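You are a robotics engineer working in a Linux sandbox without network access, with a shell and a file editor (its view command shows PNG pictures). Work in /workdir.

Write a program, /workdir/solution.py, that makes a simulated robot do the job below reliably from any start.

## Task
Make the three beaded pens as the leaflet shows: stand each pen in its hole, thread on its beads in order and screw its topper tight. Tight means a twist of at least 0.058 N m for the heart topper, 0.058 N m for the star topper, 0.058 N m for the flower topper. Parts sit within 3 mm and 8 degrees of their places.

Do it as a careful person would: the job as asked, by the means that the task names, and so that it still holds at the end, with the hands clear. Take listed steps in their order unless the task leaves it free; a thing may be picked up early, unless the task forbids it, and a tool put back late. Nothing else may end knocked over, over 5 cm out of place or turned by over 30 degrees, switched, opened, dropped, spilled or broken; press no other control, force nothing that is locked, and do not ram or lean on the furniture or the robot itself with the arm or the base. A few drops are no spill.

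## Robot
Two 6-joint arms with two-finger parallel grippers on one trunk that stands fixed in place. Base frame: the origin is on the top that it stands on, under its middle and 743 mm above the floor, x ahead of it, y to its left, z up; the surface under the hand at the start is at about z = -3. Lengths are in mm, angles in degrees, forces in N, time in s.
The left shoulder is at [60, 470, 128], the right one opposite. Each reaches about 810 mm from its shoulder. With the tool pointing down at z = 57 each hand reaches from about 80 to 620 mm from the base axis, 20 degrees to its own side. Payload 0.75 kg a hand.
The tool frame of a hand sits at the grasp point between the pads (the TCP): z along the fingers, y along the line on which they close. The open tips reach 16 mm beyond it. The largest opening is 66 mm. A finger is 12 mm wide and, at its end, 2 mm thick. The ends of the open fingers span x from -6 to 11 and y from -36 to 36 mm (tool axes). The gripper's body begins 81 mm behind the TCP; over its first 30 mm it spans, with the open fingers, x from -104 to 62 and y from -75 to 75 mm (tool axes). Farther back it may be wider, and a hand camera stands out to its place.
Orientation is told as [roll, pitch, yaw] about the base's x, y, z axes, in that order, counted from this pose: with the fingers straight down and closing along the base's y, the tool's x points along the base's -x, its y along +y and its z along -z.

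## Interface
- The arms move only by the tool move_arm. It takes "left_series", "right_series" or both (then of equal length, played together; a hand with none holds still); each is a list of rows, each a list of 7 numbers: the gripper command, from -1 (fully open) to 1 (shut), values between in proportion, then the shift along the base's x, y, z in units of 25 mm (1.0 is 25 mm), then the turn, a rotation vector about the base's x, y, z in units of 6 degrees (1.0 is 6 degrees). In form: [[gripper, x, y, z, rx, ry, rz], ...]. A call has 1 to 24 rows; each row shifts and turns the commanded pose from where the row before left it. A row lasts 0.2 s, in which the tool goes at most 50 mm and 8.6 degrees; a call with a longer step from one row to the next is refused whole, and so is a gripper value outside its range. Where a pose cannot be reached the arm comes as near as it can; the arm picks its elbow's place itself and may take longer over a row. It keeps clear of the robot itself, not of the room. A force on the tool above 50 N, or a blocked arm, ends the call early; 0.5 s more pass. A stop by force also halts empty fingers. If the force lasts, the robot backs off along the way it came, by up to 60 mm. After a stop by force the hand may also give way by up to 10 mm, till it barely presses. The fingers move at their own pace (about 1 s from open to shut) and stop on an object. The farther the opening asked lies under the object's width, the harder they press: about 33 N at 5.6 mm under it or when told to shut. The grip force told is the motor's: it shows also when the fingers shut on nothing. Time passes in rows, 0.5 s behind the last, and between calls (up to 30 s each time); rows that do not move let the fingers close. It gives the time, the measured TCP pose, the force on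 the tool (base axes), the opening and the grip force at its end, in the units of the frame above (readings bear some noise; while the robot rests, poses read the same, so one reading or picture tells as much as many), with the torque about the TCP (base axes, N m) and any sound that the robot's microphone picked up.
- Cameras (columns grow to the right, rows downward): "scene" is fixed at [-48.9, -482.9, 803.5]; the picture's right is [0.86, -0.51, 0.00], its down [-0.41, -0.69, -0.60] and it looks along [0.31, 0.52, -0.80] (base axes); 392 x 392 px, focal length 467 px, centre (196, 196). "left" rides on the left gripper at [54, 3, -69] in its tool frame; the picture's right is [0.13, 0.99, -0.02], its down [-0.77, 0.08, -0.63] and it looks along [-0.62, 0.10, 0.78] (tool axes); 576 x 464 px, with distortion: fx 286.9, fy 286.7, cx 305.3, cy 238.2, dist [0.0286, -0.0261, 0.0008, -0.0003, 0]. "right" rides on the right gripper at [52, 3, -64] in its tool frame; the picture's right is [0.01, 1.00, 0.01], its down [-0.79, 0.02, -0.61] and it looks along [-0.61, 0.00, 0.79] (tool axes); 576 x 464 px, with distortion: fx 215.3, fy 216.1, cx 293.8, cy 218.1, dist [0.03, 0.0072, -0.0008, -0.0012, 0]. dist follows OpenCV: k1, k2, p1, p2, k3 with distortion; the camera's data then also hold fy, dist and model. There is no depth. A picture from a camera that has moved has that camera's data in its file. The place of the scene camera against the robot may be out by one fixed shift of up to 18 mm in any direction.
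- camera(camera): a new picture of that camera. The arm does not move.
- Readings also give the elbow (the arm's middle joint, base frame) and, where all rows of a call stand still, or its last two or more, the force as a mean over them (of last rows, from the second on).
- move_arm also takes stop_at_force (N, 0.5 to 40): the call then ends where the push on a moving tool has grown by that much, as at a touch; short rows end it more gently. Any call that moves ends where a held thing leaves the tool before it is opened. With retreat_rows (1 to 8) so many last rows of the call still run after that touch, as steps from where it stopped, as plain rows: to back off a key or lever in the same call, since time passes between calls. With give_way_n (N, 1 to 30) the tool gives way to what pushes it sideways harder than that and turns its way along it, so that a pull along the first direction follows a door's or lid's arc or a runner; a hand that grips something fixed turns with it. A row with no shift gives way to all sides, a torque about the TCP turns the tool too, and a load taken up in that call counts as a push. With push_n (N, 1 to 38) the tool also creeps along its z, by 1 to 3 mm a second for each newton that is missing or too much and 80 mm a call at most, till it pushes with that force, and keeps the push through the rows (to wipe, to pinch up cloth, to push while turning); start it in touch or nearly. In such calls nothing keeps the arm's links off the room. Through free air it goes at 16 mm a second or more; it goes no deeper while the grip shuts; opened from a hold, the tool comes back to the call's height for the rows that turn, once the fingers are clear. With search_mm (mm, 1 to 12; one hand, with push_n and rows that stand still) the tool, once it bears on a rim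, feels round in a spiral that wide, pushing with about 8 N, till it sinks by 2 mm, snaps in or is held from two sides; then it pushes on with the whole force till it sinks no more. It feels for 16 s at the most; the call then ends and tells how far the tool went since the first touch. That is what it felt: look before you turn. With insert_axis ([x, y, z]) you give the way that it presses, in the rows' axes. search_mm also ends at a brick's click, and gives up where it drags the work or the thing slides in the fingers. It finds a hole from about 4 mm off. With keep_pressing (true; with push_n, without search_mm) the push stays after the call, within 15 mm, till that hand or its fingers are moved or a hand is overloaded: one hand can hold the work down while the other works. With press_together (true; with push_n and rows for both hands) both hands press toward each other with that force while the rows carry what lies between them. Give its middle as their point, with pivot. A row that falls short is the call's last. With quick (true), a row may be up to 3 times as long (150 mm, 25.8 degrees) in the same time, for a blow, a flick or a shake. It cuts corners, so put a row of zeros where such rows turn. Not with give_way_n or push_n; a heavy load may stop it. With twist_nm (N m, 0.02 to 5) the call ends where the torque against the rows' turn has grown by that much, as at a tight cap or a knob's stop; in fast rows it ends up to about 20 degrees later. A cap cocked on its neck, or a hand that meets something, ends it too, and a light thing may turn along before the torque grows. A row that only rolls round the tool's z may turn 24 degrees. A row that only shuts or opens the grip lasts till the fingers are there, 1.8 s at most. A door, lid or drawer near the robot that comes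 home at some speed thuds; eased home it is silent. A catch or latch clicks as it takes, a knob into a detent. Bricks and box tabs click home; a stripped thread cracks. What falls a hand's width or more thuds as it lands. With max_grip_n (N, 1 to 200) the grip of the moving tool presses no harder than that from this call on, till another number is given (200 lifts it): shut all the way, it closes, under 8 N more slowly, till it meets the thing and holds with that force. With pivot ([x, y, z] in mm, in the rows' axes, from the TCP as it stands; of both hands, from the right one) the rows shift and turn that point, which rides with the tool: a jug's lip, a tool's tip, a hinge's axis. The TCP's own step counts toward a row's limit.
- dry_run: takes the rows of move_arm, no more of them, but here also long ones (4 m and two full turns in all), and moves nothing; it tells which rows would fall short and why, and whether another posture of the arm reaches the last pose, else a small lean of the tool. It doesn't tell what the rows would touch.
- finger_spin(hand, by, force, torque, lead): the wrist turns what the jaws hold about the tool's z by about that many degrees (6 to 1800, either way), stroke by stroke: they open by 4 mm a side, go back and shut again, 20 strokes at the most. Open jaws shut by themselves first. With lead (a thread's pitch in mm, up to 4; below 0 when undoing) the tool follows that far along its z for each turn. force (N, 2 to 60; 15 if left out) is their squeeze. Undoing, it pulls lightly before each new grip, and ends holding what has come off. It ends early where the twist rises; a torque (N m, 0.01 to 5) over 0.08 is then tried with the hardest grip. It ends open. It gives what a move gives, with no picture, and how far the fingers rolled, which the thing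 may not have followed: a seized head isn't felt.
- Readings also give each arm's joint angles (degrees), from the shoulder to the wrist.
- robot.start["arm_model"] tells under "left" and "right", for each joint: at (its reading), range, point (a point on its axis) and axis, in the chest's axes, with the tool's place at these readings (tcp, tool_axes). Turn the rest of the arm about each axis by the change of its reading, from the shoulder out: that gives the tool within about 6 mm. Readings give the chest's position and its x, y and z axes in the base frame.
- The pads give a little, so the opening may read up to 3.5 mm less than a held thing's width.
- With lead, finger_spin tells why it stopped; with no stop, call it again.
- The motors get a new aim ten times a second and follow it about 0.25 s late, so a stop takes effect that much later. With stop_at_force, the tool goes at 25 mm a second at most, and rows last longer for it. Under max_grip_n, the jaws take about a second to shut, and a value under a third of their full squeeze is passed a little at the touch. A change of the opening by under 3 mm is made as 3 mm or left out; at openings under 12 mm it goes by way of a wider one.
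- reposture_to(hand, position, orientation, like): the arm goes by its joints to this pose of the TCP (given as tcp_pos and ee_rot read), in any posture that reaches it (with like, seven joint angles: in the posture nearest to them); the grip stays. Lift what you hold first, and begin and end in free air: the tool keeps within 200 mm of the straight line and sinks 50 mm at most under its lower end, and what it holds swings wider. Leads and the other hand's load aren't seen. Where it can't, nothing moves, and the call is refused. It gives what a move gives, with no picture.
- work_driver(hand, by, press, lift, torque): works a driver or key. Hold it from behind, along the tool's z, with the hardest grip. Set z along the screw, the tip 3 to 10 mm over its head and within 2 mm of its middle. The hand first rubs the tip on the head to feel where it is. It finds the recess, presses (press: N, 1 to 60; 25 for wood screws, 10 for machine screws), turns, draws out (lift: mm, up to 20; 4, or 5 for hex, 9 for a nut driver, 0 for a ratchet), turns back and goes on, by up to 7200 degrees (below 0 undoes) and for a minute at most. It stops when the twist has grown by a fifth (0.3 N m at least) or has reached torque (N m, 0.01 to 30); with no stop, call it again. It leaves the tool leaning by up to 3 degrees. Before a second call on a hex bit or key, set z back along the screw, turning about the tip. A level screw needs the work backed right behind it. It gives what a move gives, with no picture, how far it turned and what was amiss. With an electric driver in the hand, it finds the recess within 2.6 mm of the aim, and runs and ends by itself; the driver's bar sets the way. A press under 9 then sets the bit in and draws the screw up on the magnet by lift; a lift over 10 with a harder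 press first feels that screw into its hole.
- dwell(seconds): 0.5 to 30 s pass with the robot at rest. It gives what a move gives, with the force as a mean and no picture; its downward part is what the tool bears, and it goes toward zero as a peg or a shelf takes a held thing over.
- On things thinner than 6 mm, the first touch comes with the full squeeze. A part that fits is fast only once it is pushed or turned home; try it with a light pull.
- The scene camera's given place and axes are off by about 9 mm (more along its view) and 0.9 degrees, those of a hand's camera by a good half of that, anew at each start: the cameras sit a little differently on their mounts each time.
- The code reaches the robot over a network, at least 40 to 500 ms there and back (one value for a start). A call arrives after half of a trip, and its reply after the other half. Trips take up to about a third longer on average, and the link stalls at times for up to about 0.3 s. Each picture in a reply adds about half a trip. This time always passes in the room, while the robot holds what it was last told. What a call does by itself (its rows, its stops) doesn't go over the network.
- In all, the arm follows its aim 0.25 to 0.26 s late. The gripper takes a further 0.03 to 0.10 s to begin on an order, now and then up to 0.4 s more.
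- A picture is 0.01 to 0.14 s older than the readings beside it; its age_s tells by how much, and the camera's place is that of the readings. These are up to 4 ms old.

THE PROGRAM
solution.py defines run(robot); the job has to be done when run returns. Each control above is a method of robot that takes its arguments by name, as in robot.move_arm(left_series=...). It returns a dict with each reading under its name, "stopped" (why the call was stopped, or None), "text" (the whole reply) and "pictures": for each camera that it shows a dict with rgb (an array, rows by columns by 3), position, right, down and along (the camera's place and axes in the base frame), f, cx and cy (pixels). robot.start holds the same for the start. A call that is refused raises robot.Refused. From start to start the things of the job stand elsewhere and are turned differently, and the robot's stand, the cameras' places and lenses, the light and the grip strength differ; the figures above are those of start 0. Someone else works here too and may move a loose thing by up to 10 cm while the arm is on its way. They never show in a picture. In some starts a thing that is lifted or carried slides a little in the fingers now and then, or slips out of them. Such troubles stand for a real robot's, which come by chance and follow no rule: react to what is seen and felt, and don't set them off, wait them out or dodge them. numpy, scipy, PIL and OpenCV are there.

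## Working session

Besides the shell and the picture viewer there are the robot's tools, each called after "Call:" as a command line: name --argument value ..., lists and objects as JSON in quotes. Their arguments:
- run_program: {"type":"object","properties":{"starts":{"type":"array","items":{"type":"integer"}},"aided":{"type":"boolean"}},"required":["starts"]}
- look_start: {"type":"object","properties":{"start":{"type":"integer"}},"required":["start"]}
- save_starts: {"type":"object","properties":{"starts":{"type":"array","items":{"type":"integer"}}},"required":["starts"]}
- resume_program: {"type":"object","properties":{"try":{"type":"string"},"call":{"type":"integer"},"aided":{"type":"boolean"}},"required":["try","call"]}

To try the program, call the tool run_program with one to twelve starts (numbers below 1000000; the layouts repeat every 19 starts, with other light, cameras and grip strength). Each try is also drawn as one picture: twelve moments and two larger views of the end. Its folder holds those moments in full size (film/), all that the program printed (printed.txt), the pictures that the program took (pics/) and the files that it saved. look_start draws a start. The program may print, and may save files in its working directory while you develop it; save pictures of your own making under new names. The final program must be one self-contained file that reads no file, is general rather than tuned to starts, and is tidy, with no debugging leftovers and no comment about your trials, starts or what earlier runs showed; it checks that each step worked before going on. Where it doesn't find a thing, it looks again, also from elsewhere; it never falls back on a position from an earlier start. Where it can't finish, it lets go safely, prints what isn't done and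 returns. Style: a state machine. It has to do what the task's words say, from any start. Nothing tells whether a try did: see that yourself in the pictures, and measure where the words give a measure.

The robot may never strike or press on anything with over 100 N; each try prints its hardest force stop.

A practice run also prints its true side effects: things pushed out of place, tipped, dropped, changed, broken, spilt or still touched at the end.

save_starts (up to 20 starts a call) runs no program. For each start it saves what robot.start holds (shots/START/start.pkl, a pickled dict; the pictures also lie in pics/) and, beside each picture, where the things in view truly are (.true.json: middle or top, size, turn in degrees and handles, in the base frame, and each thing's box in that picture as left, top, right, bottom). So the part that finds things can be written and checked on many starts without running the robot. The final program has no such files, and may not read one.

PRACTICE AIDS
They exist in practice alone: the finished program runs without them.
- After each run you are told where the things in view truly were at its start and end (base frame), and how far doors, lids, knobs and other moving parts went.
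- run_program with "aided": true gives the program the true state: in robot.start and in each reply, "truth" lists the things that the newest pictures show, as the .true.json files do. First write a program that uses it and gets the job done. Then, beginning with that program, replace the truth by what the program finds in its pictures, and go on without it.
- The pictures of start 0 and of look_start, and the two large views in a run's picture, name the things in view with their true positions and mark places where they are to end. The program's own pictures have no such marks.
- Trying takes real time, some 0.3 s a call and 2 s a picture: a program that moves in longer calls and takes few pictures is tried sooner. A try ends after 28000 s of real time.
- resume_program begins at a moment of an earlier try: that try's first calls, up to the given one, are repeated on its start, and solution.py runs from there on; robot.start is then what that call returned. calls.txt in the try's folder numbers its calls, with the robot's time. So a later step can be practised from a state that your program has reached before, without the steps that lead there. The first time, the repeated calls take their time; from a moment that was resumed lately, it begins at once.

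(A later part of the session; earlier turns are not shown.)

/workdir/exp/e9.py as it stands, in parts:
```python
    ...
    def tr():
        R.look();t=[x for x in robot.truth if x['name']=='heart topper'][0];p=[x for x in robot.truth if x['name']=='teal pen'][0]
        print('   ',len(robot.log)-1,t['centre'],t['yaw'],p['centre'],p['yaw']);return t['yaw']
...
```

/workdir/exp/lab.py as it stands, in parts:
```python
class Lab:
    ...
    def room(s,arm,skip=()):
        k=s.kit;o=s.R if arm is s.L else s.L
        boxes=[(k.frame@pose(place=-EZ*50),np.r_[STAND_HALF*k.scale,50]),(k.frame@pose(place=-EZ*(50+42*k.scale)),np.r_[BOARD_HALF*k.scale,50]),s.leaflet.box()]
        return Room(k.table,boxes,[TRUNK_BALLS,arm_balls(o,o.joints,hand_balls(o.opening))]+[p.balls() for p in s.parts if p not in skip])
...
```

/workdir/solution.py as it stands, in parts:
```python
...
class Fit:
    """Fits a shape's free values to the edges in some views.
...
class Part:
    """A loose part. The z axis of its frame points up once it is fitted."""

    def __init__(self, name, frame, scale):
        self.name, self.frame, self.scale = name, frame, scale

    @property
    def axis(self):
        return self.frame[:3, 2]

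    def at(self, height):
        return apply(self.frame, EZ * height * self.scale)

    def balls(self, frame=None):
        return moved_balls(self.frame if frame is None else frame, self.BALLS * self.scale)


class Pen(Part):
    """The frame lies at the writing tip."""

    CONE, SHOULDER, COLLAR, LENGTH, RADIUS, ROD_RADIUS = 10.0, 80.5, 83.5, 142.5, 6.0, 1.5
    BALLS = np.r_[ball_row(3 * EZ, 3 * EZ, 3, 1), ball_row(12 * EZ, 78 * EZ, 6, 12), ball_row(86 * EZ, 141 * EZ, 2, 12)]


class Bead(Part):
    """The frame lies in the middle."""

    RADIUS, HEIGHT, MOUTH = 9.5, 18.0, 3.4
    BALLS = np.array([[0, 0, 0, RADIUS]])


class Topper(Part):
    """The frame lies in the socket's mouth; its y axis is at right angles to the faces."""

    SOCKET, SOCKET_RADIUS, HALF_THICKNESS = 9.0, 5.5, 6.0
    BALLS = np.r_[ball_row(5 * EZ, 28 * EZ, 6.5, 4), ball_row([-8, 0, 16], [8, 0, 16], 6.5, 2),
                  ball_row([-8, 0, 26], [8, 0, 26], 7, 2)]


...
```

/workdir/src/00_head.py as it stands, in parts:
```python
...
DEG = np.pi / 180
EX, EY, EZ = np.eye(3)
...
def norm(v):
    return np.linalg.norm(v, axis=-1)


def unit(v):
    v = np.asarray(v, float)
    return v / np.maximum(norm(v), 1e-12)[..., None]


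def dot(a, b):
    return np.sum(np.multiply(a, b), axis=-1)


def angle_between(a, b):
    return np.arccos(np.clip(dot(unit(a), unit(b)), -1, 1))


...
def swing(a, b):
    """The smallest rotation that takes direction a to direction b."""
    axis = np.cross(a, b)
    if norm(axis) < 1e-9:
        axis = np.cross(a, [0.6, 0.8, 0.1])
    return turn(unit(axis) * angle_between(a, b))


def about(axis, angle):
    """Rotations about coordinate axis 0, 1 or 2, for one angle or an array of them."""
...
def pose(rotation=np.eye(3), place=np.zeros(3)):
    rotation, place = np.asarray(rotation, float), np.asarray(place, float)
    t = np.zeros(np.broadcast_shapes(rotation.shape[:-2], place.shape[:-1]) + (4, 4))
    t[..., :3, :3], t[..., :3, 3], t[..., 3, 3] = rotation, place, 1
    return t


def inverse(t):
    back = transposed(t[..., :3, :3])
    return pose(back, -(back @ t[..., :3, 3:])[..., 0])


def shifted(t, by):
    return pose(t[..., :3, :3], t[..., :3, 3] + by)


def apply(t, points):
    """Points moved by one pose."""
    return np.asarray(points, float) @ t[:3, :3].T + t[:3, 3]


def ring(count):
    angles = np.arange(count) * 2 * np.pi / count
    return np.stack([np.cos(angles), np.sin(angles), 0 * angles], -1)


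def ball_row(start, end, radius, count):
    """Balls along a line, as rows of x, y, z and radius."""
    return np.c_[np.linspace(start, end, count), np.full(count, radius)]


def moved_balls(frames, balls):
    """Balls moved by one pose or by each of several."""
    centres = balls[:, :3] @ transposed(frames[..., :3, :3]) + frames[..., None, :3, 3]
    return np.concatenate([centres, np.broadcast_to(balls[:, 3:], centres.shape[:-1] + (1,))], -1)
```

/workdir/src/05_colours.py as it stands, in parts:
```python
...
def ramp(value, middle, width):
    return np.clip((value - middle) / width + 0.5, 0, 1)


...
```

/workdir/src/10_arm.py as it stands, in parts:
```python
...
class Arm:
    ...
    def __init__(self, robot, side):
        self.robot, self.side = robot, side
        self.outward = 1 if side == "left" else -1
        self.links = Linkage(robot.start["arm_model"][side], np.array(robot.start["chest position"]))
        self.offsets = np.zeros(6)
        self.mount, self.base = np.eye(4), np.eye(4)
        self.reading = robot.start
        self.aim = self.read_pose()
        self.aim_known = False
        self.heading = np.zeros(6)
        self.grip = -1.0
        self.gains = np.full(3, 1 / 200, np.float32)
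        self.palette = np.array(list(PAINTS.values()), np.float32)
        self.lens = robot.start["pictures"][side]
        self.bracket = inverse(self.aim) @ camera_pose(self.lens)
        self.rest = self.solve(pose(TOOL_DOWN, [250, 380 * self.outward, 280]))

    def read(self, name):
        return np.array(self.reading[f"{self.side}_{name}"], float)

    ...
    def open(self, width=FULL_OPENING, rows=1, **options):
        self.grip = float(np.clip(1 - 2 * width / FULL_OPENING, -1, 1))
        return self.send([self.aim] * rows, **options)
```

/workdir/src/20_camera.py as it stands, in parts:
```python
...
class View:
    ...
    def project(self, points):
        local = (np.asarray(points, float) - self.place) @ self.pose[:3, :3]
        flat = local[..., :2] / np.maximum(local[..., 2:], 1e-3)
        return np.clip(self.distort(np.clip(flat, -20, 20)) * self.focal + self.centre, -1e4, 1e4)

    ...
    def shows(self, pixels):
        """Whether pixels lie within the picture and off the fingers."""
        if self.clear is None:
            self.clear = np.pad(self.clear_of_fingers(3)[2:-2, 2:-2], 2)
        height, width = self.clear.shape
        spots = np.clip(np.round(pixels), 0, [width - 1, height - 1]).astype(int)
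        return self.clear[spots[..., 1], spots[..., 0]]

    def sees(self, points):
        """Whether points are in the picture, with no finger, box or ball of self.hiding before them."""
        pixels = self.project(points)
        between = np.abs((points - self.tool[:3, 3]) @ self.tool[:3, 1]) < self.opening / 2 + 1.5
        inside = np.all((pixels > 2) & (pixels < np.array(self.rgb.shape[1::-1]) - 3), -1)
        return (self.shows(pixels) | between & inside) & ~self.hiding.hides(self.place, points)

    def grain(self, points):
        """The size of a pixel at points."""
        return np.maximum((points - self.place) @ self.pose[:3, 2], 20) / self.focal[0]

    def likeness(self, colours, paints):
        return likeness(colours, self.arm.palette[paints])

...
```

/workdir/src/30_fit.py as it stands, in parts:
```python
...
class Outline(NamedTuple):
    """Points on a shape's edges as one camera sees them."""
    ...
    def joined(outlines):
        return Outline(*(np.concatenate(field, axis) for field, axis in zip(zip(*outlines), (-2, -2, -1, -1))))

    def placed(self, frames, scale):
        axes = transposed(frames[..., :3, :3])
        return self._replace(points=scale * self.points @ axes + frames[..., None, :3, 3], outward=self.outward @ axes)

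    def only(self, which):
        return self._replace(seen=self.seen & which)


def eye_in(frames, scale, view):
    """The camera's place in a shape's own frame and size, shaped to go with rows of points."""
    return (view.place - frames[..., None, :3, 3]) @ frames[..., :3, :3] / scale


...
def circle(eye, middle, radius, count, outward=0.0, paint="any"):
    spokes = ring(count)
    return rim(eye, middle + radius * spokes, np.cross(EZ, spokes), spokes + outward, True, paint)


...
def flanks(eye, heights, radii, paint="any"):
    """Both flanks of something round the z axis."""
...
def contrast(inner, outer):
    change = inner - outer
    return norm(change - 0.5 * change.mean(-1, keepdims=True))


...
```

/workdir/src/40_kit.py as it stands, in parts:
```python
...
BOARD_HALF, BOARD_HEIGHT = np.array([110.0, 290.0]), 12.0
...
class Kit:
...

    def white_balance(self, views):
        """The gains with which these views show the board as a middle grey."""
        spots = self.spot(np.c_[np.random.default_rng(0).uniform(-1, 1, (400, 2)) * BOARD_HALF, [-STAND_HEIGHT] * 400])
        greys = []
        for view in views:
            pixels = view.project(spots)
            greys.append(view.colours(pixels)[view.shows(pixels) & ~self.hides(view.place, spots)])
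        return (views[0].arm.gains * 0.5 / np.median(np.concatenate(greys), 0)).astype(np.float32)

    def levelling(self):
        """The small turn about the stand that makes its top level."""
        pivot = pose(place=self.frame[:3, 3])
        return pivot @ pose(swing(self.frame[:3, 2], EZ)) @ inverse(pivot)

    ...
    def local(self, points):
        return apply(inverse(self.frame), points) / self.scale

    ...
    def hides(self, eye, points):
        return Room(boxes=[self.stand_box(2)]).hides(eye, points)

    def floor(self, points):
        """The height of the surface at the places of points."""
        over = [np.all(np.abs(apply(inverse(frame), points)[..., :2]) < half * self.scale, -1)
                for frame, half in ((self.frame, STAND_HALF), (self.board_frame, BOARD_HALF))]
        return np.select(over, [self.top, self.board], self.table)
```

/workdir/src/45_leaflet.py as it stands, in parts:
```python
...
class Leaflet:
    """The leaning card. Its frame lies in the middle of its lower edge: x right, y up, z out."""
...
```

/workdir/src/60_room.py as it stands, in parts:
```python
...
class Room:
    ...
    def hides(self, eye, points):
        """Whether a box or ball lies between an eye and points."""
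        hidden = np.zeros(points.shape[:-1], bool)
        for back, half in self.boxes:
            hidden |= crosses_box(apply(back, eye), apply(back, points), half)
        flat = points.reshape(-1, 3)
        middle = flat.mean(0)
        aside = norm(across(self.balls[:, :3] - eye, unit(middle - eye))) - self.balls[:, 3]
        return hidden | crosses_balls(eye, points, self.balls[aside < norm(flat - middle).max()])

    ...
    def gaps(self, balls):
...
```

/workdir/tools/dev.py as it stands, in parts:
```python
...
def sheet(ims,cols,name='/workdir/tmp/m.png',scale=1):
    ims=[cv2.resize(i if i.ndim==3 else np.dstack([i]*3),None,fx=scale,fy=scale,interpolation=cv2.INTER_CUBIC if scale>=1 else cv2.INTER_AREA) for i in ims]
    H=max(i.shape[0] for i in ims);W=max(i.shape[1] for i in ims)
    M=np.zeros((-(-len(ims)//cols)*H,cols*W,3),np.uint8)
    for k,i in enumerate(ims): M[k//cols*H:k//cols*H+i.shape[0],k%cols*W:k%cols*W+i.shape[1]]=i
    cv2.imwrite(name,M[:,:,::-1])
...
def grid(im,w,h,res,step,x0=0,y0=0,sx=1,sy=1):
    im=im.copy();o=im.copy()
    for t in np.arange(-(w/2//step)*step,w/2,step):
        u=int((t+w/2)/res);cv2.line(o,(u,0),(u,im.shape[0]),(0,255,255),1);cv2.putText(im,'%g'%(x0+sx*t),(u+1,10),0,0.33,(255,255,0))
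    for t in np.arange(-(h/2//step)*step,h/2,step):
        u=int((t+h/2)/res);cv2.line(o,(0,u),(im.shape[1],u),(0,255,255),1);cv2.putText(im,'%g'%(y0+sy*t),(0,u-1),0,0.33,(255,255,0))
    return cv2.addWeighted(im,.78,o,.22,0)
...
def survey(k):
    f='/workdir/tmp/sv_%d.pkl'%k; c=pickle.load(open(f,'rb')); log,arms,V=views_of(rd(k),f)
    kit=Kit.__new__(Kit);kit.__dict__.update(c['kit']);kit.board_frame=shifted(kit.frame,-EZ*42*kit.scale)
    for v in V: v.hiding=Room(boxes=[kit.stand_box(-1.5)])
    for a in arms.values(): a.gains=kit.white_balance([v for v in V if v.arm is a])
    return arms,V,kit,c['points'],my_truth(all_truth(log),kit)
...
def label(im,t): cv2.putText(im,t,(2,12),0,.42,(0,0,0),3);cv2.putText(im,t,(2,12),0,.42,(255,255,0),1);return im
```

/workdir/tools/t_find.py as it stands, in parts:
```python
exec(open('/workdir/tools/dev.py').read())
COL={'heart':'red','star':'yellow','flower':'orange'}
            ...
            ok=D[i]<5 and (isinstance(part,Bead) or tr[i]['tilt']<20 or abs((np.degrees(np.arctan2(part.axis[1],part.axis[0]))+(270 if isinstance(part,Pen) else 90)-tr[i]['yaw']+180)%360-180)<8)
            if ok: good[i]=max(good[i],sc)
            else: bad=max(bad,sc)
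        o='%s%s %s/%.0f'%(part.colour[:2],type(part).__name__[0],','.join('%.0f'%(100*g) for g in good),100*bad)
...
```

View /workdir/tmp/m2.png

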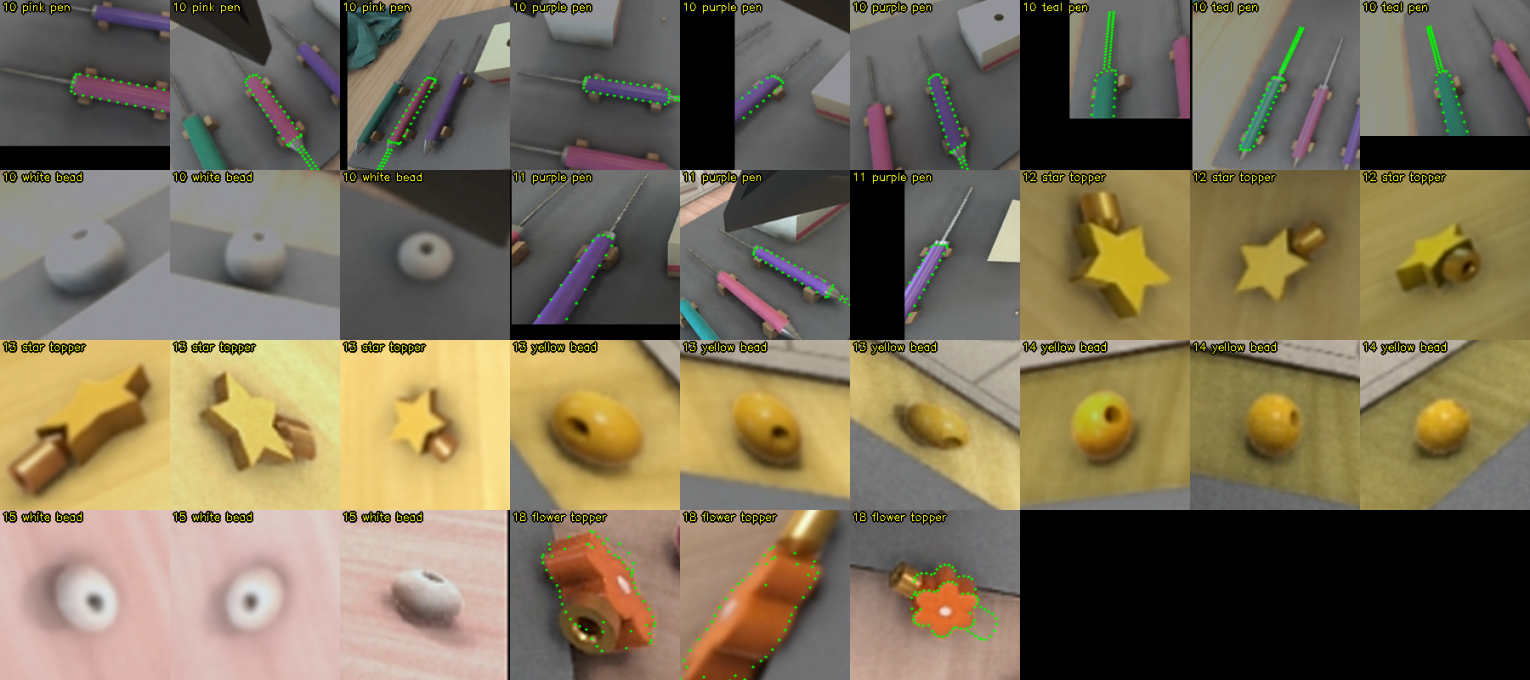

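```bash
cd /workdir && cat > src/50_parts.py <<'EOF'

# --------------------------------------------------------------------------- the parts

def best_views(views, point, count):
    """A few of the views that show the surroundings of a point: sharp ones, from different sides."""
    around = point + np.r_[12 * ring(6), [[0, 0, 0]]]
    worth = np.array([view.arm.clarity * view.sees(around).mean() ** 3 / view.grain(point) for view in views])
    sides = unit([view.place - point for view in views])
    chosen = []
    while len(chosen) < count and worth.max() > 0.01:
        best = worth.argmax()
        chosen.append(views[best])
        worth = worth * np.minimum(0.2 + angle_between(sides, sides[best]) / (40 * DEG), 1)
        worth[best] = 0
    return chosen


class Part:
    """A loose part. The z axis of its frame points up once it is fitted."""

    BALLS = np.zeros((0, 4))    # its rough shape
    MIDDLE = 0.0                # height of the middle of its coloured body
    LYING = 0.0                 # height of its axis where it lies on a surface
    SPREAD = np.zeros(6)        # how far a first guess at its frame may be off
    FOLD = 1                    # how often its body looks the same in a turn about its y axis

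    def __init__(self, colour, scale):
        self.colour, self.scale, self.frame = colour, scale, None

    def __str__(self):
        return f"{self.colour} {type(self).__name__.lower()}"

    @property
    def axis(self):
        return self.frame[:3, 2]

    @property
    def middle(self):
        return self.at(self.MIDDLE)

    def at(self, height, frame=None):
        return apply(self.frame if frame is None else frame, EZ * height * self.scale)

    def balls(self, frame=None):
        return moved_balls(self.frame if frame is None else frame, self.BALLS * self.scale)

    def body(self, eye):
        """The outer edges of its coloured body, in its own frame and size."""
        raise NotImplementedError

    def metal(self, eye):
        """The outer edges of its metal piece."""
        return []

    def details(self, eye):
        """Further edges that help a close fit."""
        return []

    def outline(self, frames, view, pieces=None):
        eye = eye_in(frames, self.scale, view)
        edges = [edge for piece in pieces or (self.body, self.metal, self.details) for edge in piece(eye)]
        return Outline.joined(edges).placed(frames, self.scale)

    def nudged(self, frames, values):
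        """Frames shifted, and turned about the part's middle."""
        middle = pose(place=EZ * self.MIDDLE * self.scale)
        return nudged(frames @ middle, values) @ inverse(middle)

    def resting(self, spot):
        """The ways in which it may rest with its middle over a spot of a surface."""
        axes = about(2, np.arange(0, 360, 15) * DEG) @ about(0, 90 * DEG)
        return pose(axes, spot + (EZ * self.LYING - axes[..., 2] * self.MIDDLE) * self.scale)

    def match(self, frames, views, step=1.3, piece=None):
        """For each of some frames, how well the views show the body, or another piece, there; 0 to 1."""
        total, count = 0.0, 0.0
        for view in views:
            points, outward, seen, paints = self.outline(frames, view, [piece or self.body])
            offset = outward * max(step, 1.3 * view.grain(points.reshape(-1, 3)[0]))
            inner, outer = view.colours(view.project(points - offset)), view.colours(view.project(points + offset))
            score = view.likeness(inner, paints) * (0.2 + 0.8 * ramp(contrast(inner, outer), 0.08, 0.12))
            score = score * (1 - 0.6 * view.likeness(outer, paints) * (paints > PAINT["white"]))
            visible = view.sees(points)
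            total = total + np.sum(seen * np.where(visible, score, 0.1), -1)
            count = count + np.sum(seen * np.where(visible, 1, 0.3), -1)
        return total / np.maximum(count, 1)

    def distinct(self, frames, count):
        """The first few frames that differ clearly from each other."""
        balls, chosen, left = self.balls(frames), [], np.arange(len(frames))
        while len(left) and len(chosen) < count:
            chosen.append(left[0])
            left = left[norm(balls[left] - balls[left[0]]).max(-1) > 6]
        return frames[chosen]

    def search(self, frames, views, spread):
        """The frames near some first guesses that suit the body best, by a narrowing random search."""
        rng = np.random.default_rng(0)
        frames = self.distinct(frames[np.argsort(-self.match(frames, views, 2.2))], 6)
        for narrowing in 0.62 ** np.arange(5):
            steps = rng.normal(size=(len(frames), 30, 6)) * spread * narrowing
            steps[:, 0] = 0
            tried = self.nudged(np.repeat(frames, 30, 0), steps.reshape(-1, 6))
            scores = self.match(tried, views, max(2.2 * narrowing, 0.9)).reshape(-1, 30)
            frames = tried[np.arange(len(frames)) * 30 + scores.argmax(1)][np.argsort(-scores.max(1))]
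        return self.distinct(frames, 2)

    def fitted(self, frame, views, spread, pieces=None):
        """A frame after a fit to the edges, and how well it then suits the views."""
        fit = Fit(views, lambda values, view: self.outline(self.nudged(frame, values), view, pieces),
                  spread, (3, 2, 1.5))
        frame = self.nudged(frame, fit.values)
        return frame, float(fit.share + self.match(frame, views)) / 2

    def righted(self, frame, views):
        """Of the frames in which the body looks the same, the one that suits the rest of the part."""
        twins = self.nudged(frame, np.outer(np.arange(self.FOLD), [0, 0, 0, 0, 2 * np.pi / self.FOLD, 0]))
        places = [self.outline(twin, views[0], [self.metal]).points.mean(0) for twin in twins]
        return twins[np.argmax([self.match(twin, best_views(views, place, 5), 1.3, self.metal)
                                for twin, place in zip(twins, places)])]

    def found(self, guesses, views):
        """Its frame near some first guesses, and how well that suits the views."""
        close = best_views(views, self.at(self.MIDDLE, guesses[0]), 4)
        if not close:
            return guesses[0], 0.0
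        frame, score = max((self.fitted(frame, close, self.SPREAD, [self.body])
                            for frame in self.search(guesses, close, self.SPREAD)), key=lambda result: result[1])
        return self.fitted(self.righted(frame, views), close, self.SPREAD) if score > 0.35 else (frame, score)


class Pen(Part):
    """The frame lies at the writing tip."""

    CONE, BARREL, COLLAR, LENGTH = 10.0, 80.5, 83.5, 142.5      # heights at which its pieces end
    RADIUS, ROD_RADIUS = 6.0, 1.5
    MIDDLE, LYING, CRADLED, FOLD = 45.25, RADIUS, 15.0, 2
    SPREAD = np.array([3, 3, 14, 0.08, 0.08, 1e-6])
    BALLS = np.r_[[[0, 0, 3, 3]], ball_row(12 * EZ, 78 * EZ, RADIUS, 12), ball_row(86 * EZ, 141 * EZ, 1.8, 12)]

    def body(self, eye):
        near = dot(ring(12), unit(eye * [1, 1, 0])) > 0.4
        return [flanks(eye, np.linspace(self.CONE + 2, self.BARREL - 2, 12), self.RADIUS, self.colour),
                circle(eye, self.CONE * EZ, self.RADIUS, 12, -99 * EZ, self.colour).only(near),
                circle(eye, self.BARREL * EZ, self.RADIUS, 12, 99 * EZ, self.colour).only(near)]

    def metal(self, eye):
        return [flanks(eye, np.linspace(self.COLLAR + 3, self.LENGTH - 1, 20), self.ROD_RADIUS)]

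    def resting(self, spot):
        return np.r_[super().resting(spot), super().resting(spot + EZ * (self.CRADLED - self.LYING) * self.scale)]


class Bead(Part):
    """The frame lies in the middle."""

    RADIUS, HEIGHT, MOUTH = 9.5, 18.0, 3.3
    LYING = 9.2
    SPREAD = np.array([3, 3, 3, 0.15, 0.15, 1e-6])
    BALLS = np.array([[0, 0, 0, RADIUS]])

    def body(self, eye):
        toward, near = unit(eye), self.RADIUS / np.maximum(norm(eye), 20)[..., None]
        side = unit(np.cross(toward, [0.53, 0.31, 0.79]))
        spokes = ring(28)[:, :1] * side + ring(28)[:, 1:2] * np.cross(toward, side)
        outward = toward * near + spokes * np.sqrt(1 - near ** 2)
        return [Outline.of(self.RADIUS * outward, outward, True, self.colour)]

    def details(self, eye):
        return [circle(eye, end * self.HEIGHT / 2, self.MOUTH, 12).only(dot(unit(eye), end) > 0.45) for end in (EZ, -EZ)]

    def resting(self, spot):
        return pose(place=spot + EZ * self.LYING * self.scale)[None]

    def bore_evidence(self, middle, bores, views):
        """How strongly the views speak for a dark mouth at the ends of each of some bores, or against it."""
        side = unit(np.cross(bores, [0.53, 0.31, 0.79]))
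        spokes = ring(10)[:, :1] * side[:, None] + ring(10)[:, 1:2] * np.cross(bores, side)[:, None]
        total = np.zeros(len(bores))
        for view in views:
            facing = bores @ unit(view.place - middle)
            ends = (bores * np.sign(facing)[:, None])[:, None]
            within, around = (middle + self.scale * (height * ends + radius * spokes)
                              for height, radius in ((8.8, 1.5), (8.1, 5.0)))
            dark, light = (view.colours(view.project(points)).max(-1) for points in (within, around))
            darkness = 1 - dark.mean(1) / np.maximum(np.percentile(light, 30, axis=1), 0.02)
            total += (np.clip(darkness, 0, 0.5) - 0.12) * ramp(np.abs(facing), 0.5, 0.3) * view.sees(around).all(1)
        return total

    def righted(self, frame, views):
        middle, bores = frame[:3, 3], dome(900)
        evidence = self.bore_evidence(middle, bores, best_views(views, middle, 8))
        return pose(swing(EZ, bores[evidence.argmax()]), middle)


def heart_shape():
    t = np.linspace(0, 2 * np.pi, 40, endpoint=False)
    t = t + 0.38 * np.sin(2 * t) * np.abs(np.cos(t))
    rise = 13 * np.cos(t) - 5 * np.cos(2 * t) - 2 * np.cos(3 * t) - np.cos(4 * t)
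    return np.c_[13.6 * np.sin(t) ** 3, 0 * t, 22.9 + 0.85 * rise]


def star_shape():
    corners = ring(10)[:, [1, 2, 0]] * np.resize([14.8, 7.5], (10, 1)) + 21 * EZ
    return np.linspace(corners, np.roll(corners, -1, 0), 4, endpoint=False, axis=1).reshape(-1, 3)


def flower_shape():
    petals = 8.9 + 4.45 * np.abs(np.cos(np.arange(48) * np.pi / 8))
    return ring(48)[:, [1, 2, 0]] * petals[:, None] + 22.5 * EZ


class Topper(Part):
    """The frame lies in the socket's mouth; its y axis is at right angles to the faces."""

    SOCKET, SOCKET_RADIUS, LYING = 8.5, 5.4, 6.0
    SPREAD = np.array([2.5, 2.5, 2.5, 0.2, 0.15, 0.15])
    # By colour: name, the face's outline, its middle and fold, where it is widest, half the thickness.
    KINDS = {"red": ("heart", heart_shape(), 22.0, 1, 26.3, 5.85),
             "yellow": ("star", star_shape(), 21.0, 5, 25.6, 5.4),
             "orange": ("flower", flower_shape(), 22.5, 6, 27.0, 5.4)}

    def __init__(self, colour, scale):
        super().__init__(colour, scale)
        self.name, self.corners, self.MIDDLE, self.FOLD, self.widest, self.half_thickness = self.KINDS[colour]
        self.width, self.height = np.ptp(self.corners[:, 0]), self.corners[:, 2].max()
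        following = np.roll(self.corners, -1, 0)
        self.edge, self.tangents = (self.corners + following) / 2, unit(following - self.corners)
        self.normals = np.cross(self.tangents, EY)
        spokes = self.corners - self.MIDDLE * EZ
        self.bearings, self.reaches = np.arctan2(spokes[:, 0], spokes[:, 2]), norm(spokes)
        rim_balls = self.corners[::4] - 5 * unit(spokes[::4])
        self.BALLS = np.r_[ball_row(5.5 * EZ, self.MIDDLE * EZ, 5.8, 3), np.c_[rim_balls, [5.5] * len(rim_balls)]]

    def __str__(self):
        return f"{self.name} topper"

    def passes(self, eye, points):
        """Whether the camera's rays through points pass the body by."""
        rays = eye - points
        slope = rays / np.where(np.abs(rays[..., 1:2]) < 1, 1, rays[..., 1:2])
        free = True
        for y in np.linspace(-1, 1, 4) * self.half_thickness:
            spot = points + slope * (y - points[..., 1:2]) - self.MIDDLE * EZ
            reach = np.interp(np.arctan2(spot[..., 0], spot[..., 2]), self.bearings, self.reaches, period=2 * np.pi)
            free = free & (np.hypot(spot[..., 0], spot[..., 2]) > reach)
        return free

    def body(self, eye):
        turned_to = dot(self.normals, eye - self.edge) > 0
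        face = np.where(turned_to == (eye[..., 1] > 0), -1, 1)[..., None] * EY
        points = self.edge + face * self.half_thickness
        ends = ((turned_to != np.roll(turned_to, 1, -1)) & (self.reaches > 11) & (self.corners[:, 2] > 12)
                & (np.abs(unit(eye)[..., 1]) < 0.75))
        return [rim(eye, points, self.tangents, self.normals + face,
                    self.passes(eye, points + 0.8 * self.normals), self.colour),
                rim(eye, self.corners, EY, self.normals + np.roll(self.normals, 1, 0), ends, self.colour)]

    def metal(self, eye):
        mouth = (dot(ring(12), eye) > 0) != (eye[..., 2] < 0)
        edges = [flanks(eye, np.linspace(1, self.SOCKET - 1.5, 4), self.SOCKET_RADIUS, "brass"),
                 circle(eye, 0, self.SOCKET_RADIUS, 12, -EZ, "brass").only(mouth)]
        return [edge.only(self.passes(eye, edge.points)) for edge in edges]

    def details(self, eye):
        points = self.edge + np.sign(eye[..., 1:2]) * EY * self.half_thickness
        seen = (dot(self.normals, unit(eye - self.edge)) > 0.25) & (np.abs(unit(eye)[..., 1]) > 0.3)
        return [rim(eye, points, self.tangents, self.normals, seen)]

    def resting(self, spot):
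        frames = np.r_[super().resting(spot), pose(about(2, np.arange(0, 180, 20) * DEG), spot)]
        return np.concatenate([shifted(frames, step) for step in [np.zeros(3), *(3.5 * ring(6))]])

EOF
python3 - <<'EOF'
p='/workdir/src/00_head.py'; s=open(p).read()
s=s.replace('''def ball_row(''','''def dome(count):
    """Directions spread evenly over the upper half of a sphere."""
    z, angles = (np.arange(count) + 0.5) / count, np.arange(count) * np.pi * (3 - np.sqrt(5))
    return np.c_[np.sqrt(1 - z * z) * np.cos(angles), np.sqrt(1 - z * z) * np.sin(angles), z]


def ball_row(''',1)
open(p,'w').write(s)
p='/workdir/src/10_arm.py'; s=open(p).read()
s=s.replace("self.gains = np.full(3, 1 / 200, np.float32)","self.gains, self.clarity = np.full(3, 1 / 200, np.float32), 1.0")
open(p,'w').write(s)
p='/workdir/src/40_kit.py'; s=open(p).read()
a=s.index("    def white_balance"); b=s.index("    def levelling")
s=s[:a]+'''    def tune_colours(self, arm, views):
        """Sets a camera's gains to show the board as a middle grey, and its paints to differ from the table."""
        spots = self.spot(np.random.default_rng(0).uniform(-1, 1, (900, 3)) * [190, 380, 0])
        spots[:, 2] = self.floor(spots)
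        views = [view for view in views if view.arm is arm]
        colours = np.array([view.colours(view.project(spots)) for view in views]) / arm.gains
        seen = np.array([view.shows(view.project(spots)) & ~self.hides(view.place, spots) for view in views])
        board, table = (np.median(colours[seen & (spots[:, 2] == level)], 0) for level in (self.board, self.table))
        arm.gains, arm.clarity = (0.5 / board).astype(np.float32), 1 - 0.7 * ramp(board.max(), 190, 60)
        hue, saturation, _ = hsv(table * arm.gains)
        for paint in WOODY_PAINTS:
            middle, tolerance, pale = arm.palette[paint, :3]
            if abs((hue - middle + 180) % 360 - 180) < tolerance + 5:
                arm.palette[paint, 2] = max(pale, saturation + 0.08)

'''+s[b:]
open(p,'w').write(s)
p='/workdir/tools/dev.py'; s=open(p).read()
s=s.replace("a.gains=kit.white_balance([v for v in V if v.arm is a])","kit.tune_colours(a,V)")
open(p,'w').write(s)
EOF
cat > src/55_chart.py <<'EOF'

# --------------------------------------------------------------------------- finding parts

class Chart:
    """A map of the paints that stand out just above the work surface in some views."""

    CELL = 3.0

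    def __init__(self, kit, room, views=()):
        x, y = np.meshgrid(np.arange(-120, 660, self.CELL), np.arange(-660, 660, self.CELL), indexing="ij")
        self.spots = np.stack([x, y, 0 * x], -1)
        self.spots[..., 2] = kit.floor(self.spots)
        self.open = room.gaps(np.concatenate([self.spots + 9 * EZ, 0 * x[..., None]], -1)) > 0
        self.paints, self.weight = np.zeros(x.shape + (len(PAINTS),), np.float32), np.zeros(x.shape, np.float32)
        self.views = []
        for view in views:
            self.add(view)

    def add(self, view):
        self.views.append(view)
        points = self.spots + 9 * EZ
        away, pixels = points - view.place, view.project(points)
        seen = self.open & (norm(away) < 520) & (-unit(away)[..., 2] > 0.42) & view.shows(pixels)
        seen[seen] = ~view.hiding.hides(view.place, points[seen])
        if seen.any():
            colours = view.colours(pixels)
            ground = cv2.medianBlur((colours / view.arm.gains).round().astype(np.uint8), 19)[seen] * view.arm.gains
            colours = colours[seen]
            suits = view.likeness(colours[:, None], np.arange(len(PAINTS)))
            suits *= ramp(contrast(colours, ground), 0.07, 0.08)[:, None]
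            suits[:, PAINT["white"]] *= colours.min(-1) > 0.9 * ground.min(-1)
            weight = np.minimum(view.grain(points[seen]) ** -2.0, 3) * unit(away[seen])[:, 2] ** 2 * view.arm.clarity ** 2
            self.paints[seen] += suits * weight[:, None]
            self.weight[seen] += weight

    def peaks(self, colour, count):
        """The spots at which a paint shows most."""
        share = self.paints[..., PAINT[colour]] / np.maximum(self.weight, 1e-3)
        blob = ndimage.gaussian_filter(share, 1.6) - 0.8 * ndimage.gaussian_filter(share, 7)
        found = (blob == ndimage.maximum_filter(blob, 7)) & (blob > 0.05)
        return self.spots[found][np.argsort(-blob[found])[:count]]

    def sightings(self, part, count):
        """Frames at which a part may lie, each with its score, best first."""
        results = [part.found(part.resting(spot), self.views) for spot in self.peaks(part.colour, count)]
        return sorted(results, key=lambda result: -result[1])

EOF
python3 - <<'EOF'
p='/workdir/src/60_room.py'; s=open(p).read()
s=s.replace('''        flat = points.reshape(-1, 3)
        middle''','''        flat = points.reshape(-1, 3)
        if not len(flat) or not len(self.balls):
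            return hidden
        middle''')
open(p,'w').write(s)
p='/workdir/tools/t_find.py'; s=open(p).read()
s=s.replace("            if ok: good[i]=max(good[i],sc)\n","""            if ok and isinstance(part,Bead):
                e=abs(np.degrees(np.arccos(abs(part.axis[2])))-min(tr[i]['tilt'],180-tr[i]['tilt']));ev=part.bore_evidence(c,part.axis[None],best_views(V,c,8))[0]
                if e>4 or ev<.4: out.append('{tilt %d err %.0f ev %.2f}'%(tr[i]['tilt'],e,ev))
            if ok: good[i]=max(good[i],sc)
""")
open(p,'w').write(s)
EOF
(python3 tools/t_find.py tmp/m.png 0 1 2 3 4 5 6 7 8 9 > tmp/p1.txt 2>&1 & python3 tools/t_find.py tmp/m2.png 10 11 12 13 14 15 16 17 18 > tmp/p2.txt 2>&1; wait); cat tmp/p1.txt tmp/p2.txt
```

```text
0 8s piP 81/16 puP 79/19 **teP 0/27 reT 65/34 yeT 72/38 orT 74/19 whB 89,87,81/44 reB 94/33 piB 73/26 blB 76/38 puB 83/22 yeB 95/39 teB 95/38
1 8s piP 82/27 puP 86/20 **teP 0/30 reT 57/38 yeT 77/34 orT 65/28 whB 94,85,87/40 reB 89/32 piB 95/26 blB 90/42 puB 90/25 yeB 82/52 teB 95/27
2 8s piP 82/27 puP 80/26 **teP 0/32 **reT 55/33 yeT 73/38 orT 73/53 {tilt 0 err 5 ev 1.94} whB 86,85,81/40 reB 78/31 piB 94/24 blB 94/53 puB 86/28 yeB 80/45 teB 88/30
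3 8s piP 83/22 puP 87/20 teP 78/27 reT 57/34 **yeT 59/46 orT 76/37 {tilt 0 err 7 ev 1.34} whB 84,88,80/44 {tilt 0 err 4 ev 1.01} reB 89/29 {tilt 0 err 7 ev 1.55} piB 84/32 blB 86/40 puB 77/29 yeB 69/43 teB 91/37
4 8s piP 76/33 puP 86/24 **teP 0/40 reT 75/37 yeT 81/44 orT 75/25 **whB 71,82,89/58 reB 94/42 piB 97/27 blB 90/33 puB 92/28 yeB 95/50 teB 93/46
5 8s piP 61/21 puP 78/19 **teP 0/40 reT 68/38 yeT 73/38 orT 75/20 whB 93,91,91/62 reB 91/35 piB 91/27 blB 96/47 puB 76/28 yeB 80/45 {tilt 66 err 5 ev 0.11} teB 86/45
6 8s piP 81/24 puP 82/22 **teP 0/33 reT 62/37 yeT 80/45 orT 83/30 whB 78,84,80/58 {tilt 0 err 5 ev 1.08} reB 91/30 piB 78/31 blB 90/50 puB 90/29 yeB 78/44 teB 94/41
7 8s piP 81/23 puP 86/23 **teP 0/33 reT 87/36 yeT 79/37 orT 79/27 {tilt 143 err 24 ev 0.00} whB 86,80,84/44 reB 88/54 piB 91/29 blB 93/39 puB 85/22 yeB 93/46 teB 90/35
8 8s piP 80/27 puP 80/23 teP 80/32 reT 60/35 yeT 85/39 orT 85/42 {tilt 0 err 5 ev 1.20} whB 70,80,74/47 {tilt 47 err 1 ev 0.19} reB 79/46 piB 75/24 blB 91/38 puB 84/23 yeB 91/47 teB 93/37
9 8s piP 80/20 puP 85/24 teP 68/34 reT 83/34 **yeT 0/44 orT 88/41 whB 75,84,76/40 reB 92/45 piB 81/32 blB 93/43 puB 86/23 yeB 94/46 teB 93/47
10 8s piP 67/19 puP 69/19 **teP 0/31 reT 87/34 yeT 81/41 orT 89/12 {tilt 0 err 4 ev 0.99} whB 80,67,83/40 {tilt 66 err 8 ev 0.00} reB 97/42 piB 93/31 blB 92/43 puB 92/22 yeB 98/45 teB 96/43
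11 8s piP 79/18 puP 80/24 **teP 0/33 reT 66/39 yeT 81/38 orT 83/18 {tilt 114 err 4 ev 0.05} whB 83,80,91/38 reB 96/47 piB 94/30 blB 94/57 puB 95/28 {tilt 0 err 4 ev 1.94} yeB 87/48 teB 96/43
12 8s piP 78/19 puP 80/28 teP 63/26 reT 75/33 yeT 72/41 orT 78/35 {tilt 114 err 2 ev 0.14} whB 80,73,86/47 reB 92/43 {tilt 114 err 16 ev 0.00} piB 91/36 blB 96/29 puB 86/22 yeB 91/41 teB 92/26
13 8s piP 76/28 puP 78/19 teP 83/33 reT 71/41 yeT 71/35 orT 77/24 whB 86,83,90/44 reB 93/39 piB 93/39 blB 80/43 puB 83/24 {tilt 114 err 4 ev 0.08} yeB 78/44 teB 72/45
14 8s piP 74/22 puP 80/19 **teP 0/34 reT 71/38 yeT 76/33 orT 83/23 whB 71,85,77/43 reB 97/38 piB 87/22 blB 90/39 puB 85/25 {tilt 133 err 5 ev 0.69} yeB 73/39 teB 86/38
15 9s piP 80/32 puP 79/22 **teP 0/30 reT 73/38 yeT 76/40 orT 73/26 {tilt 0 err 5 ev 1.33} {tilt 0 err 5 ev 0.91} whB 87,80,76/55 reB 92/41 piB 83/28 blB 92/34 puB 81/26 yeB 89/49 teB 91/37
16 8s piP 70/23 puP 81/22 **teP 0/29 reT 70/33 yeT 76/36 orT 83/22 whB 87,86,81/51 reB 88/35 piB 91/28 blB 90/47 puB 96/30 yeB 76/47 teB 84/35
17 8s piP 91/32 puP 83/20 **teP 0/27 reT 65/41 yeT 73/38 orT 77/25 {tilt 0 err 5 ev 1.11} whB 88,81,80/50 reB 96/43 {tilt 90 err 4 ev 0.37} piB 85/33 blB 92/47 puB 87/34 yeB 90/46 teB 99/36
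18 8s piP 84/21 puP 81/32 teP 85/38 reT 59/32 yeT 74/33 orT 56/18 {tilt 0 err 5 ev 1.16} whB 88,78,76/42 {tilt 66 err 4 ev -0.18} reB 82/36 piB 86/34 blB 88/40 puB 84/24 yeB 85/40 teB 84/39
```

```bash
cd /workdir && python3 - <<'EOF'
p='/workdir/src/40_kit.py'; s=open(p).read()
s=s.replace('''        hue, saturation, _ = hsv(table * arm.gains)
''','''        arm.table_colour = table * arm.gains
        hue, saturation, _ = hsv(arm.table_colour)
''')
open(p,'w').write(s)
p='/workdir/src/10_arm.py'; s=open(p).read()
s=s.replace("self.gains, self.clarity = np.full(3, 1 / 200, np.float32), 1.0","self.gains, self.clarity, self.table_colour = np.full(3, 1 / 200, np.float32), 1.0, None")
open(p,'w').write(s)
p='/workdir/src/55_chart.py'; s=open(p).read()
s=s.replace('''class Chart:''','''def clutter(kit, views):
    """Balls round the bulky things beside the board: whatever hides the table from every side."""
    cells = np.stack(np.meshgrid(np.arange(160, 560, 20), np.arange(-760, 761, 20),
                                 kit.table + np.arange(10, 131, 20), indexing="ij"), -1)
    looks, free = np.zeros((2,) + cells.shape[:3])
    for view in views:
        pixels = view.project(cells)
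        colours, table = view.colours(pixels), view.arm.table_colour
        seen = view.shows(pixels) & (norm(cells - view.place) < 650)
        looks += seen
        free += seen & (angle_between(colours, table) < 3.5 * DEG) & (norm(colours) > 0.6 * norm(table))
    solid = (looks > 0) & (free < 0.1 * looks) & (np.abs(kit.local(cells)[..., 1]) > BOARD_HALF[1] + 15)
    solid = np.logical_and.accumulate(ndimage.binary_opening(solid, np.ones((3, 3, 1))), 2)
    shell = cells[solid & ~ndimage.binary_erosion(solid, border_value=1)]
    return np.c_[shell, np.full(len(shell), 16.0)]


class Chart:''')
open(p,'w').write(s)
EOF
cat > tmp/a.py <<'EOF'
exec(open('/workdir/tools/dev.py').read())
ims=[]
for k in range(0,19,2):
    arms,V,kit,P,T=survey(k); B=clutter(kit,V)
    x,y=np.meshgrid(np.arange(600,0,-3.),np.arange(780,-780,-3.),indexing='ij');S=np.stack([x,y,0*x+kit.table],-1)
    acc=np.zeros(x.shape+(3,));w=np.zeros(x.shape)
    for v in V:
        px=v.project(S);ww=v.shows(px)*unit(S-v.place)[...,2]**8;acc+=v.colours(px)*ww[...,None];w+=ww
    im=(acc/np.maximum(w,1e-9)[...,None]*230).clip(0,255).astype(np.uint8)
    for b in B[np.argsort(B[:,2])]: cv2.circle(im,(int((780-b[1])/3),int((600-b[0])/3)),2,(int((b[2]-kit.table)*1.9),0,255-int((b[2]-kit.table)*1.9)),-1)
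    ims.append(label(im,'%d n=%d '%(k,len(B))+' '.join('%s %d'%(t['name'],t['size'][2]) for t in T if max(t['size'][:2])>150 and abs(t['centre'][1])>300 and 'pen' not in t['name'])))
sheet(ims,3)
EOF
python3 tmp/a.py
```

```text
Traceback (most recent call last):
  File "/workdir/tmp/a.py", line 11, in <module>
    ims.append(label(im,'%d n=%d '%(k,len(B))+' '.join('%s %d'%(t['name'],t['size'][2]) for t in T if max(t['size'][:2])>150 and abs(t['centre'][1])>300 and 'pen' not in t['name'])))
                                              ~~~~~~~~^^^^^^^^^^^^^^^^^^^^^^^^^^^^^^^^^^^^^^^^^^^^^^^^^^^^^^^^^^^^^^^^^^^^^^^^^^^^^^^^^^^^^^^^^^^^^^^^^^^^^^^^^^^^^^^^^^^^^^^^^^^^^^
  File "/workdir/tmp/a.py", line 11, in <genexpr>
    ims.append(label(im,'%d n=%d '%(k,len(B))+' '.join('%s %d'%(t['name'],t['size'][2]) for t in T if max(t['size'][:2])>150 and abs(t['centre'][1])>300 and 'pen' not in t['name'])))
                                                                                                          ~^^^^^^^^
KeyError: 'size'
```

View /workdir/tmp/m.png

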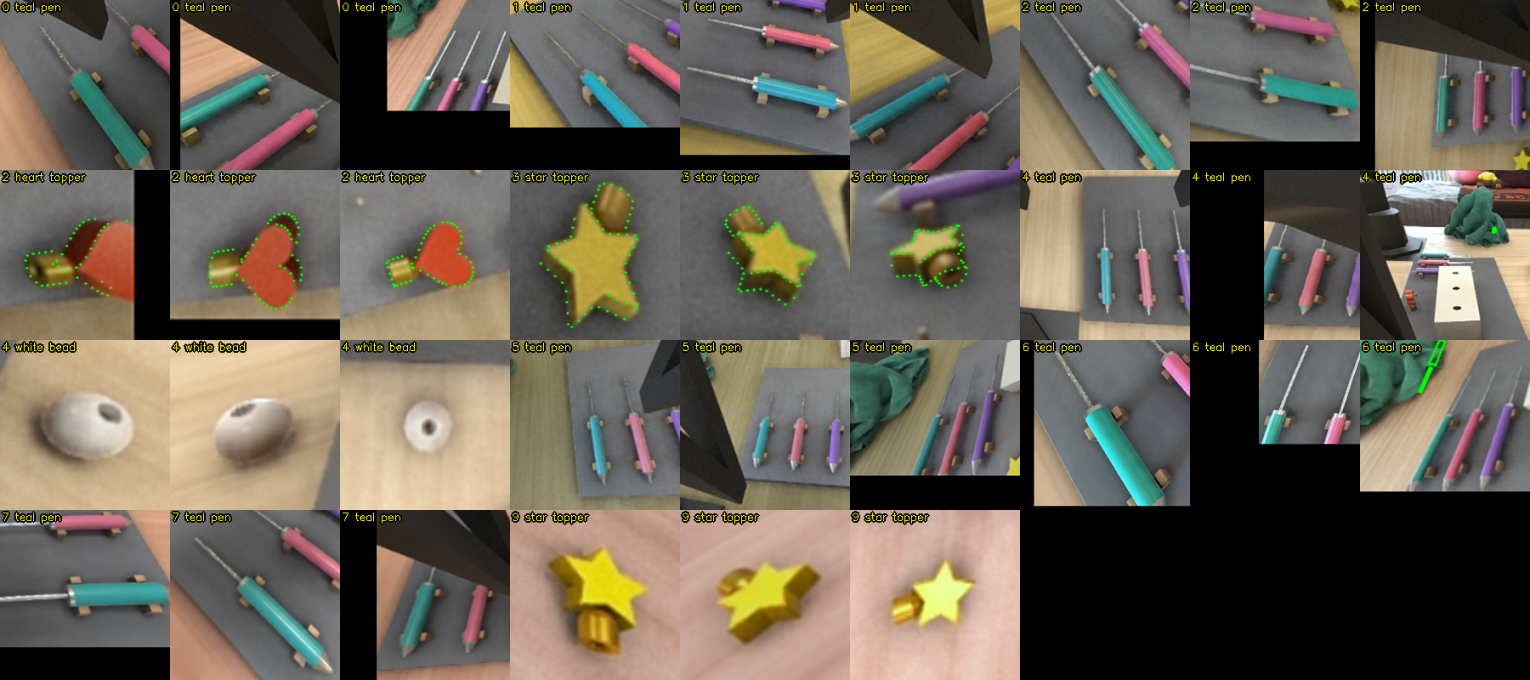

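```bash
cd /workdir && sed -i "s/for t in T if max(t\['size'\]/for t in T if 'size' in t and max(t['size']/" tmp/a.py && python3 tmp/a.py
```

```text
(no output)
```

View /workdir/tmp/m.png

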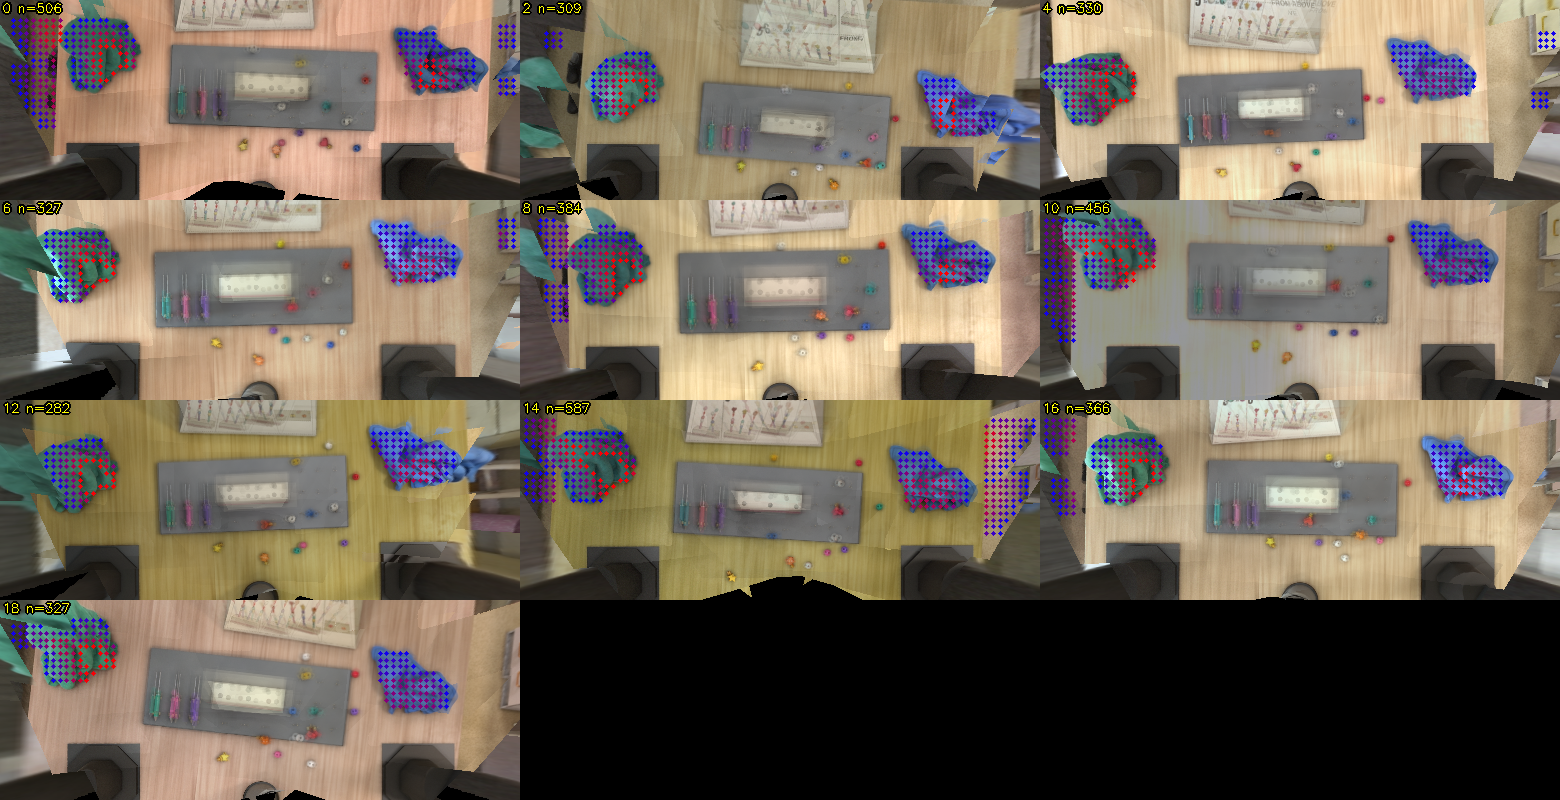

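```bash
cd /workdir && cat > tmp/a.py <<'EOF'
exec(open('/workdir/tools/dev.py').read())
ims=[]
for k in (0,4):
    arms,V,kit,P,T=survey(k); lf=Leaflet(P,kit)
    u,w=np.meshgrid(np.arange(-230,230,.6),np.arange(320,0,-.6));S=apply(lf.frame,np.stack([u,w,0*u],-1))
    acc=np.zeros(u.shape+(3,));W=np.zeros(u.shape)
    for v in V:
        px=v.project(S);ww=v.shows(px)*(np.abs(unit(S-v.place)@lf.frame[:3,2])/v.grain(S))**6;acc+=v.colours(px)*ww[...,None];W+=ww
    im=(acc/np.maximum(W,1e-9)[...,None]*200).clip(0,255).astype(np.uint8)
    ims.append(grid(im,460,320,.6,40,0,160,1,-1)); print(lf.width,kit.scale)
sheet(ims,2)
EOF
python3 tmp/a.py
```

```text
433.6917622065698 1.0620793385972644
400.03324303104404 0.9490039830915984
```

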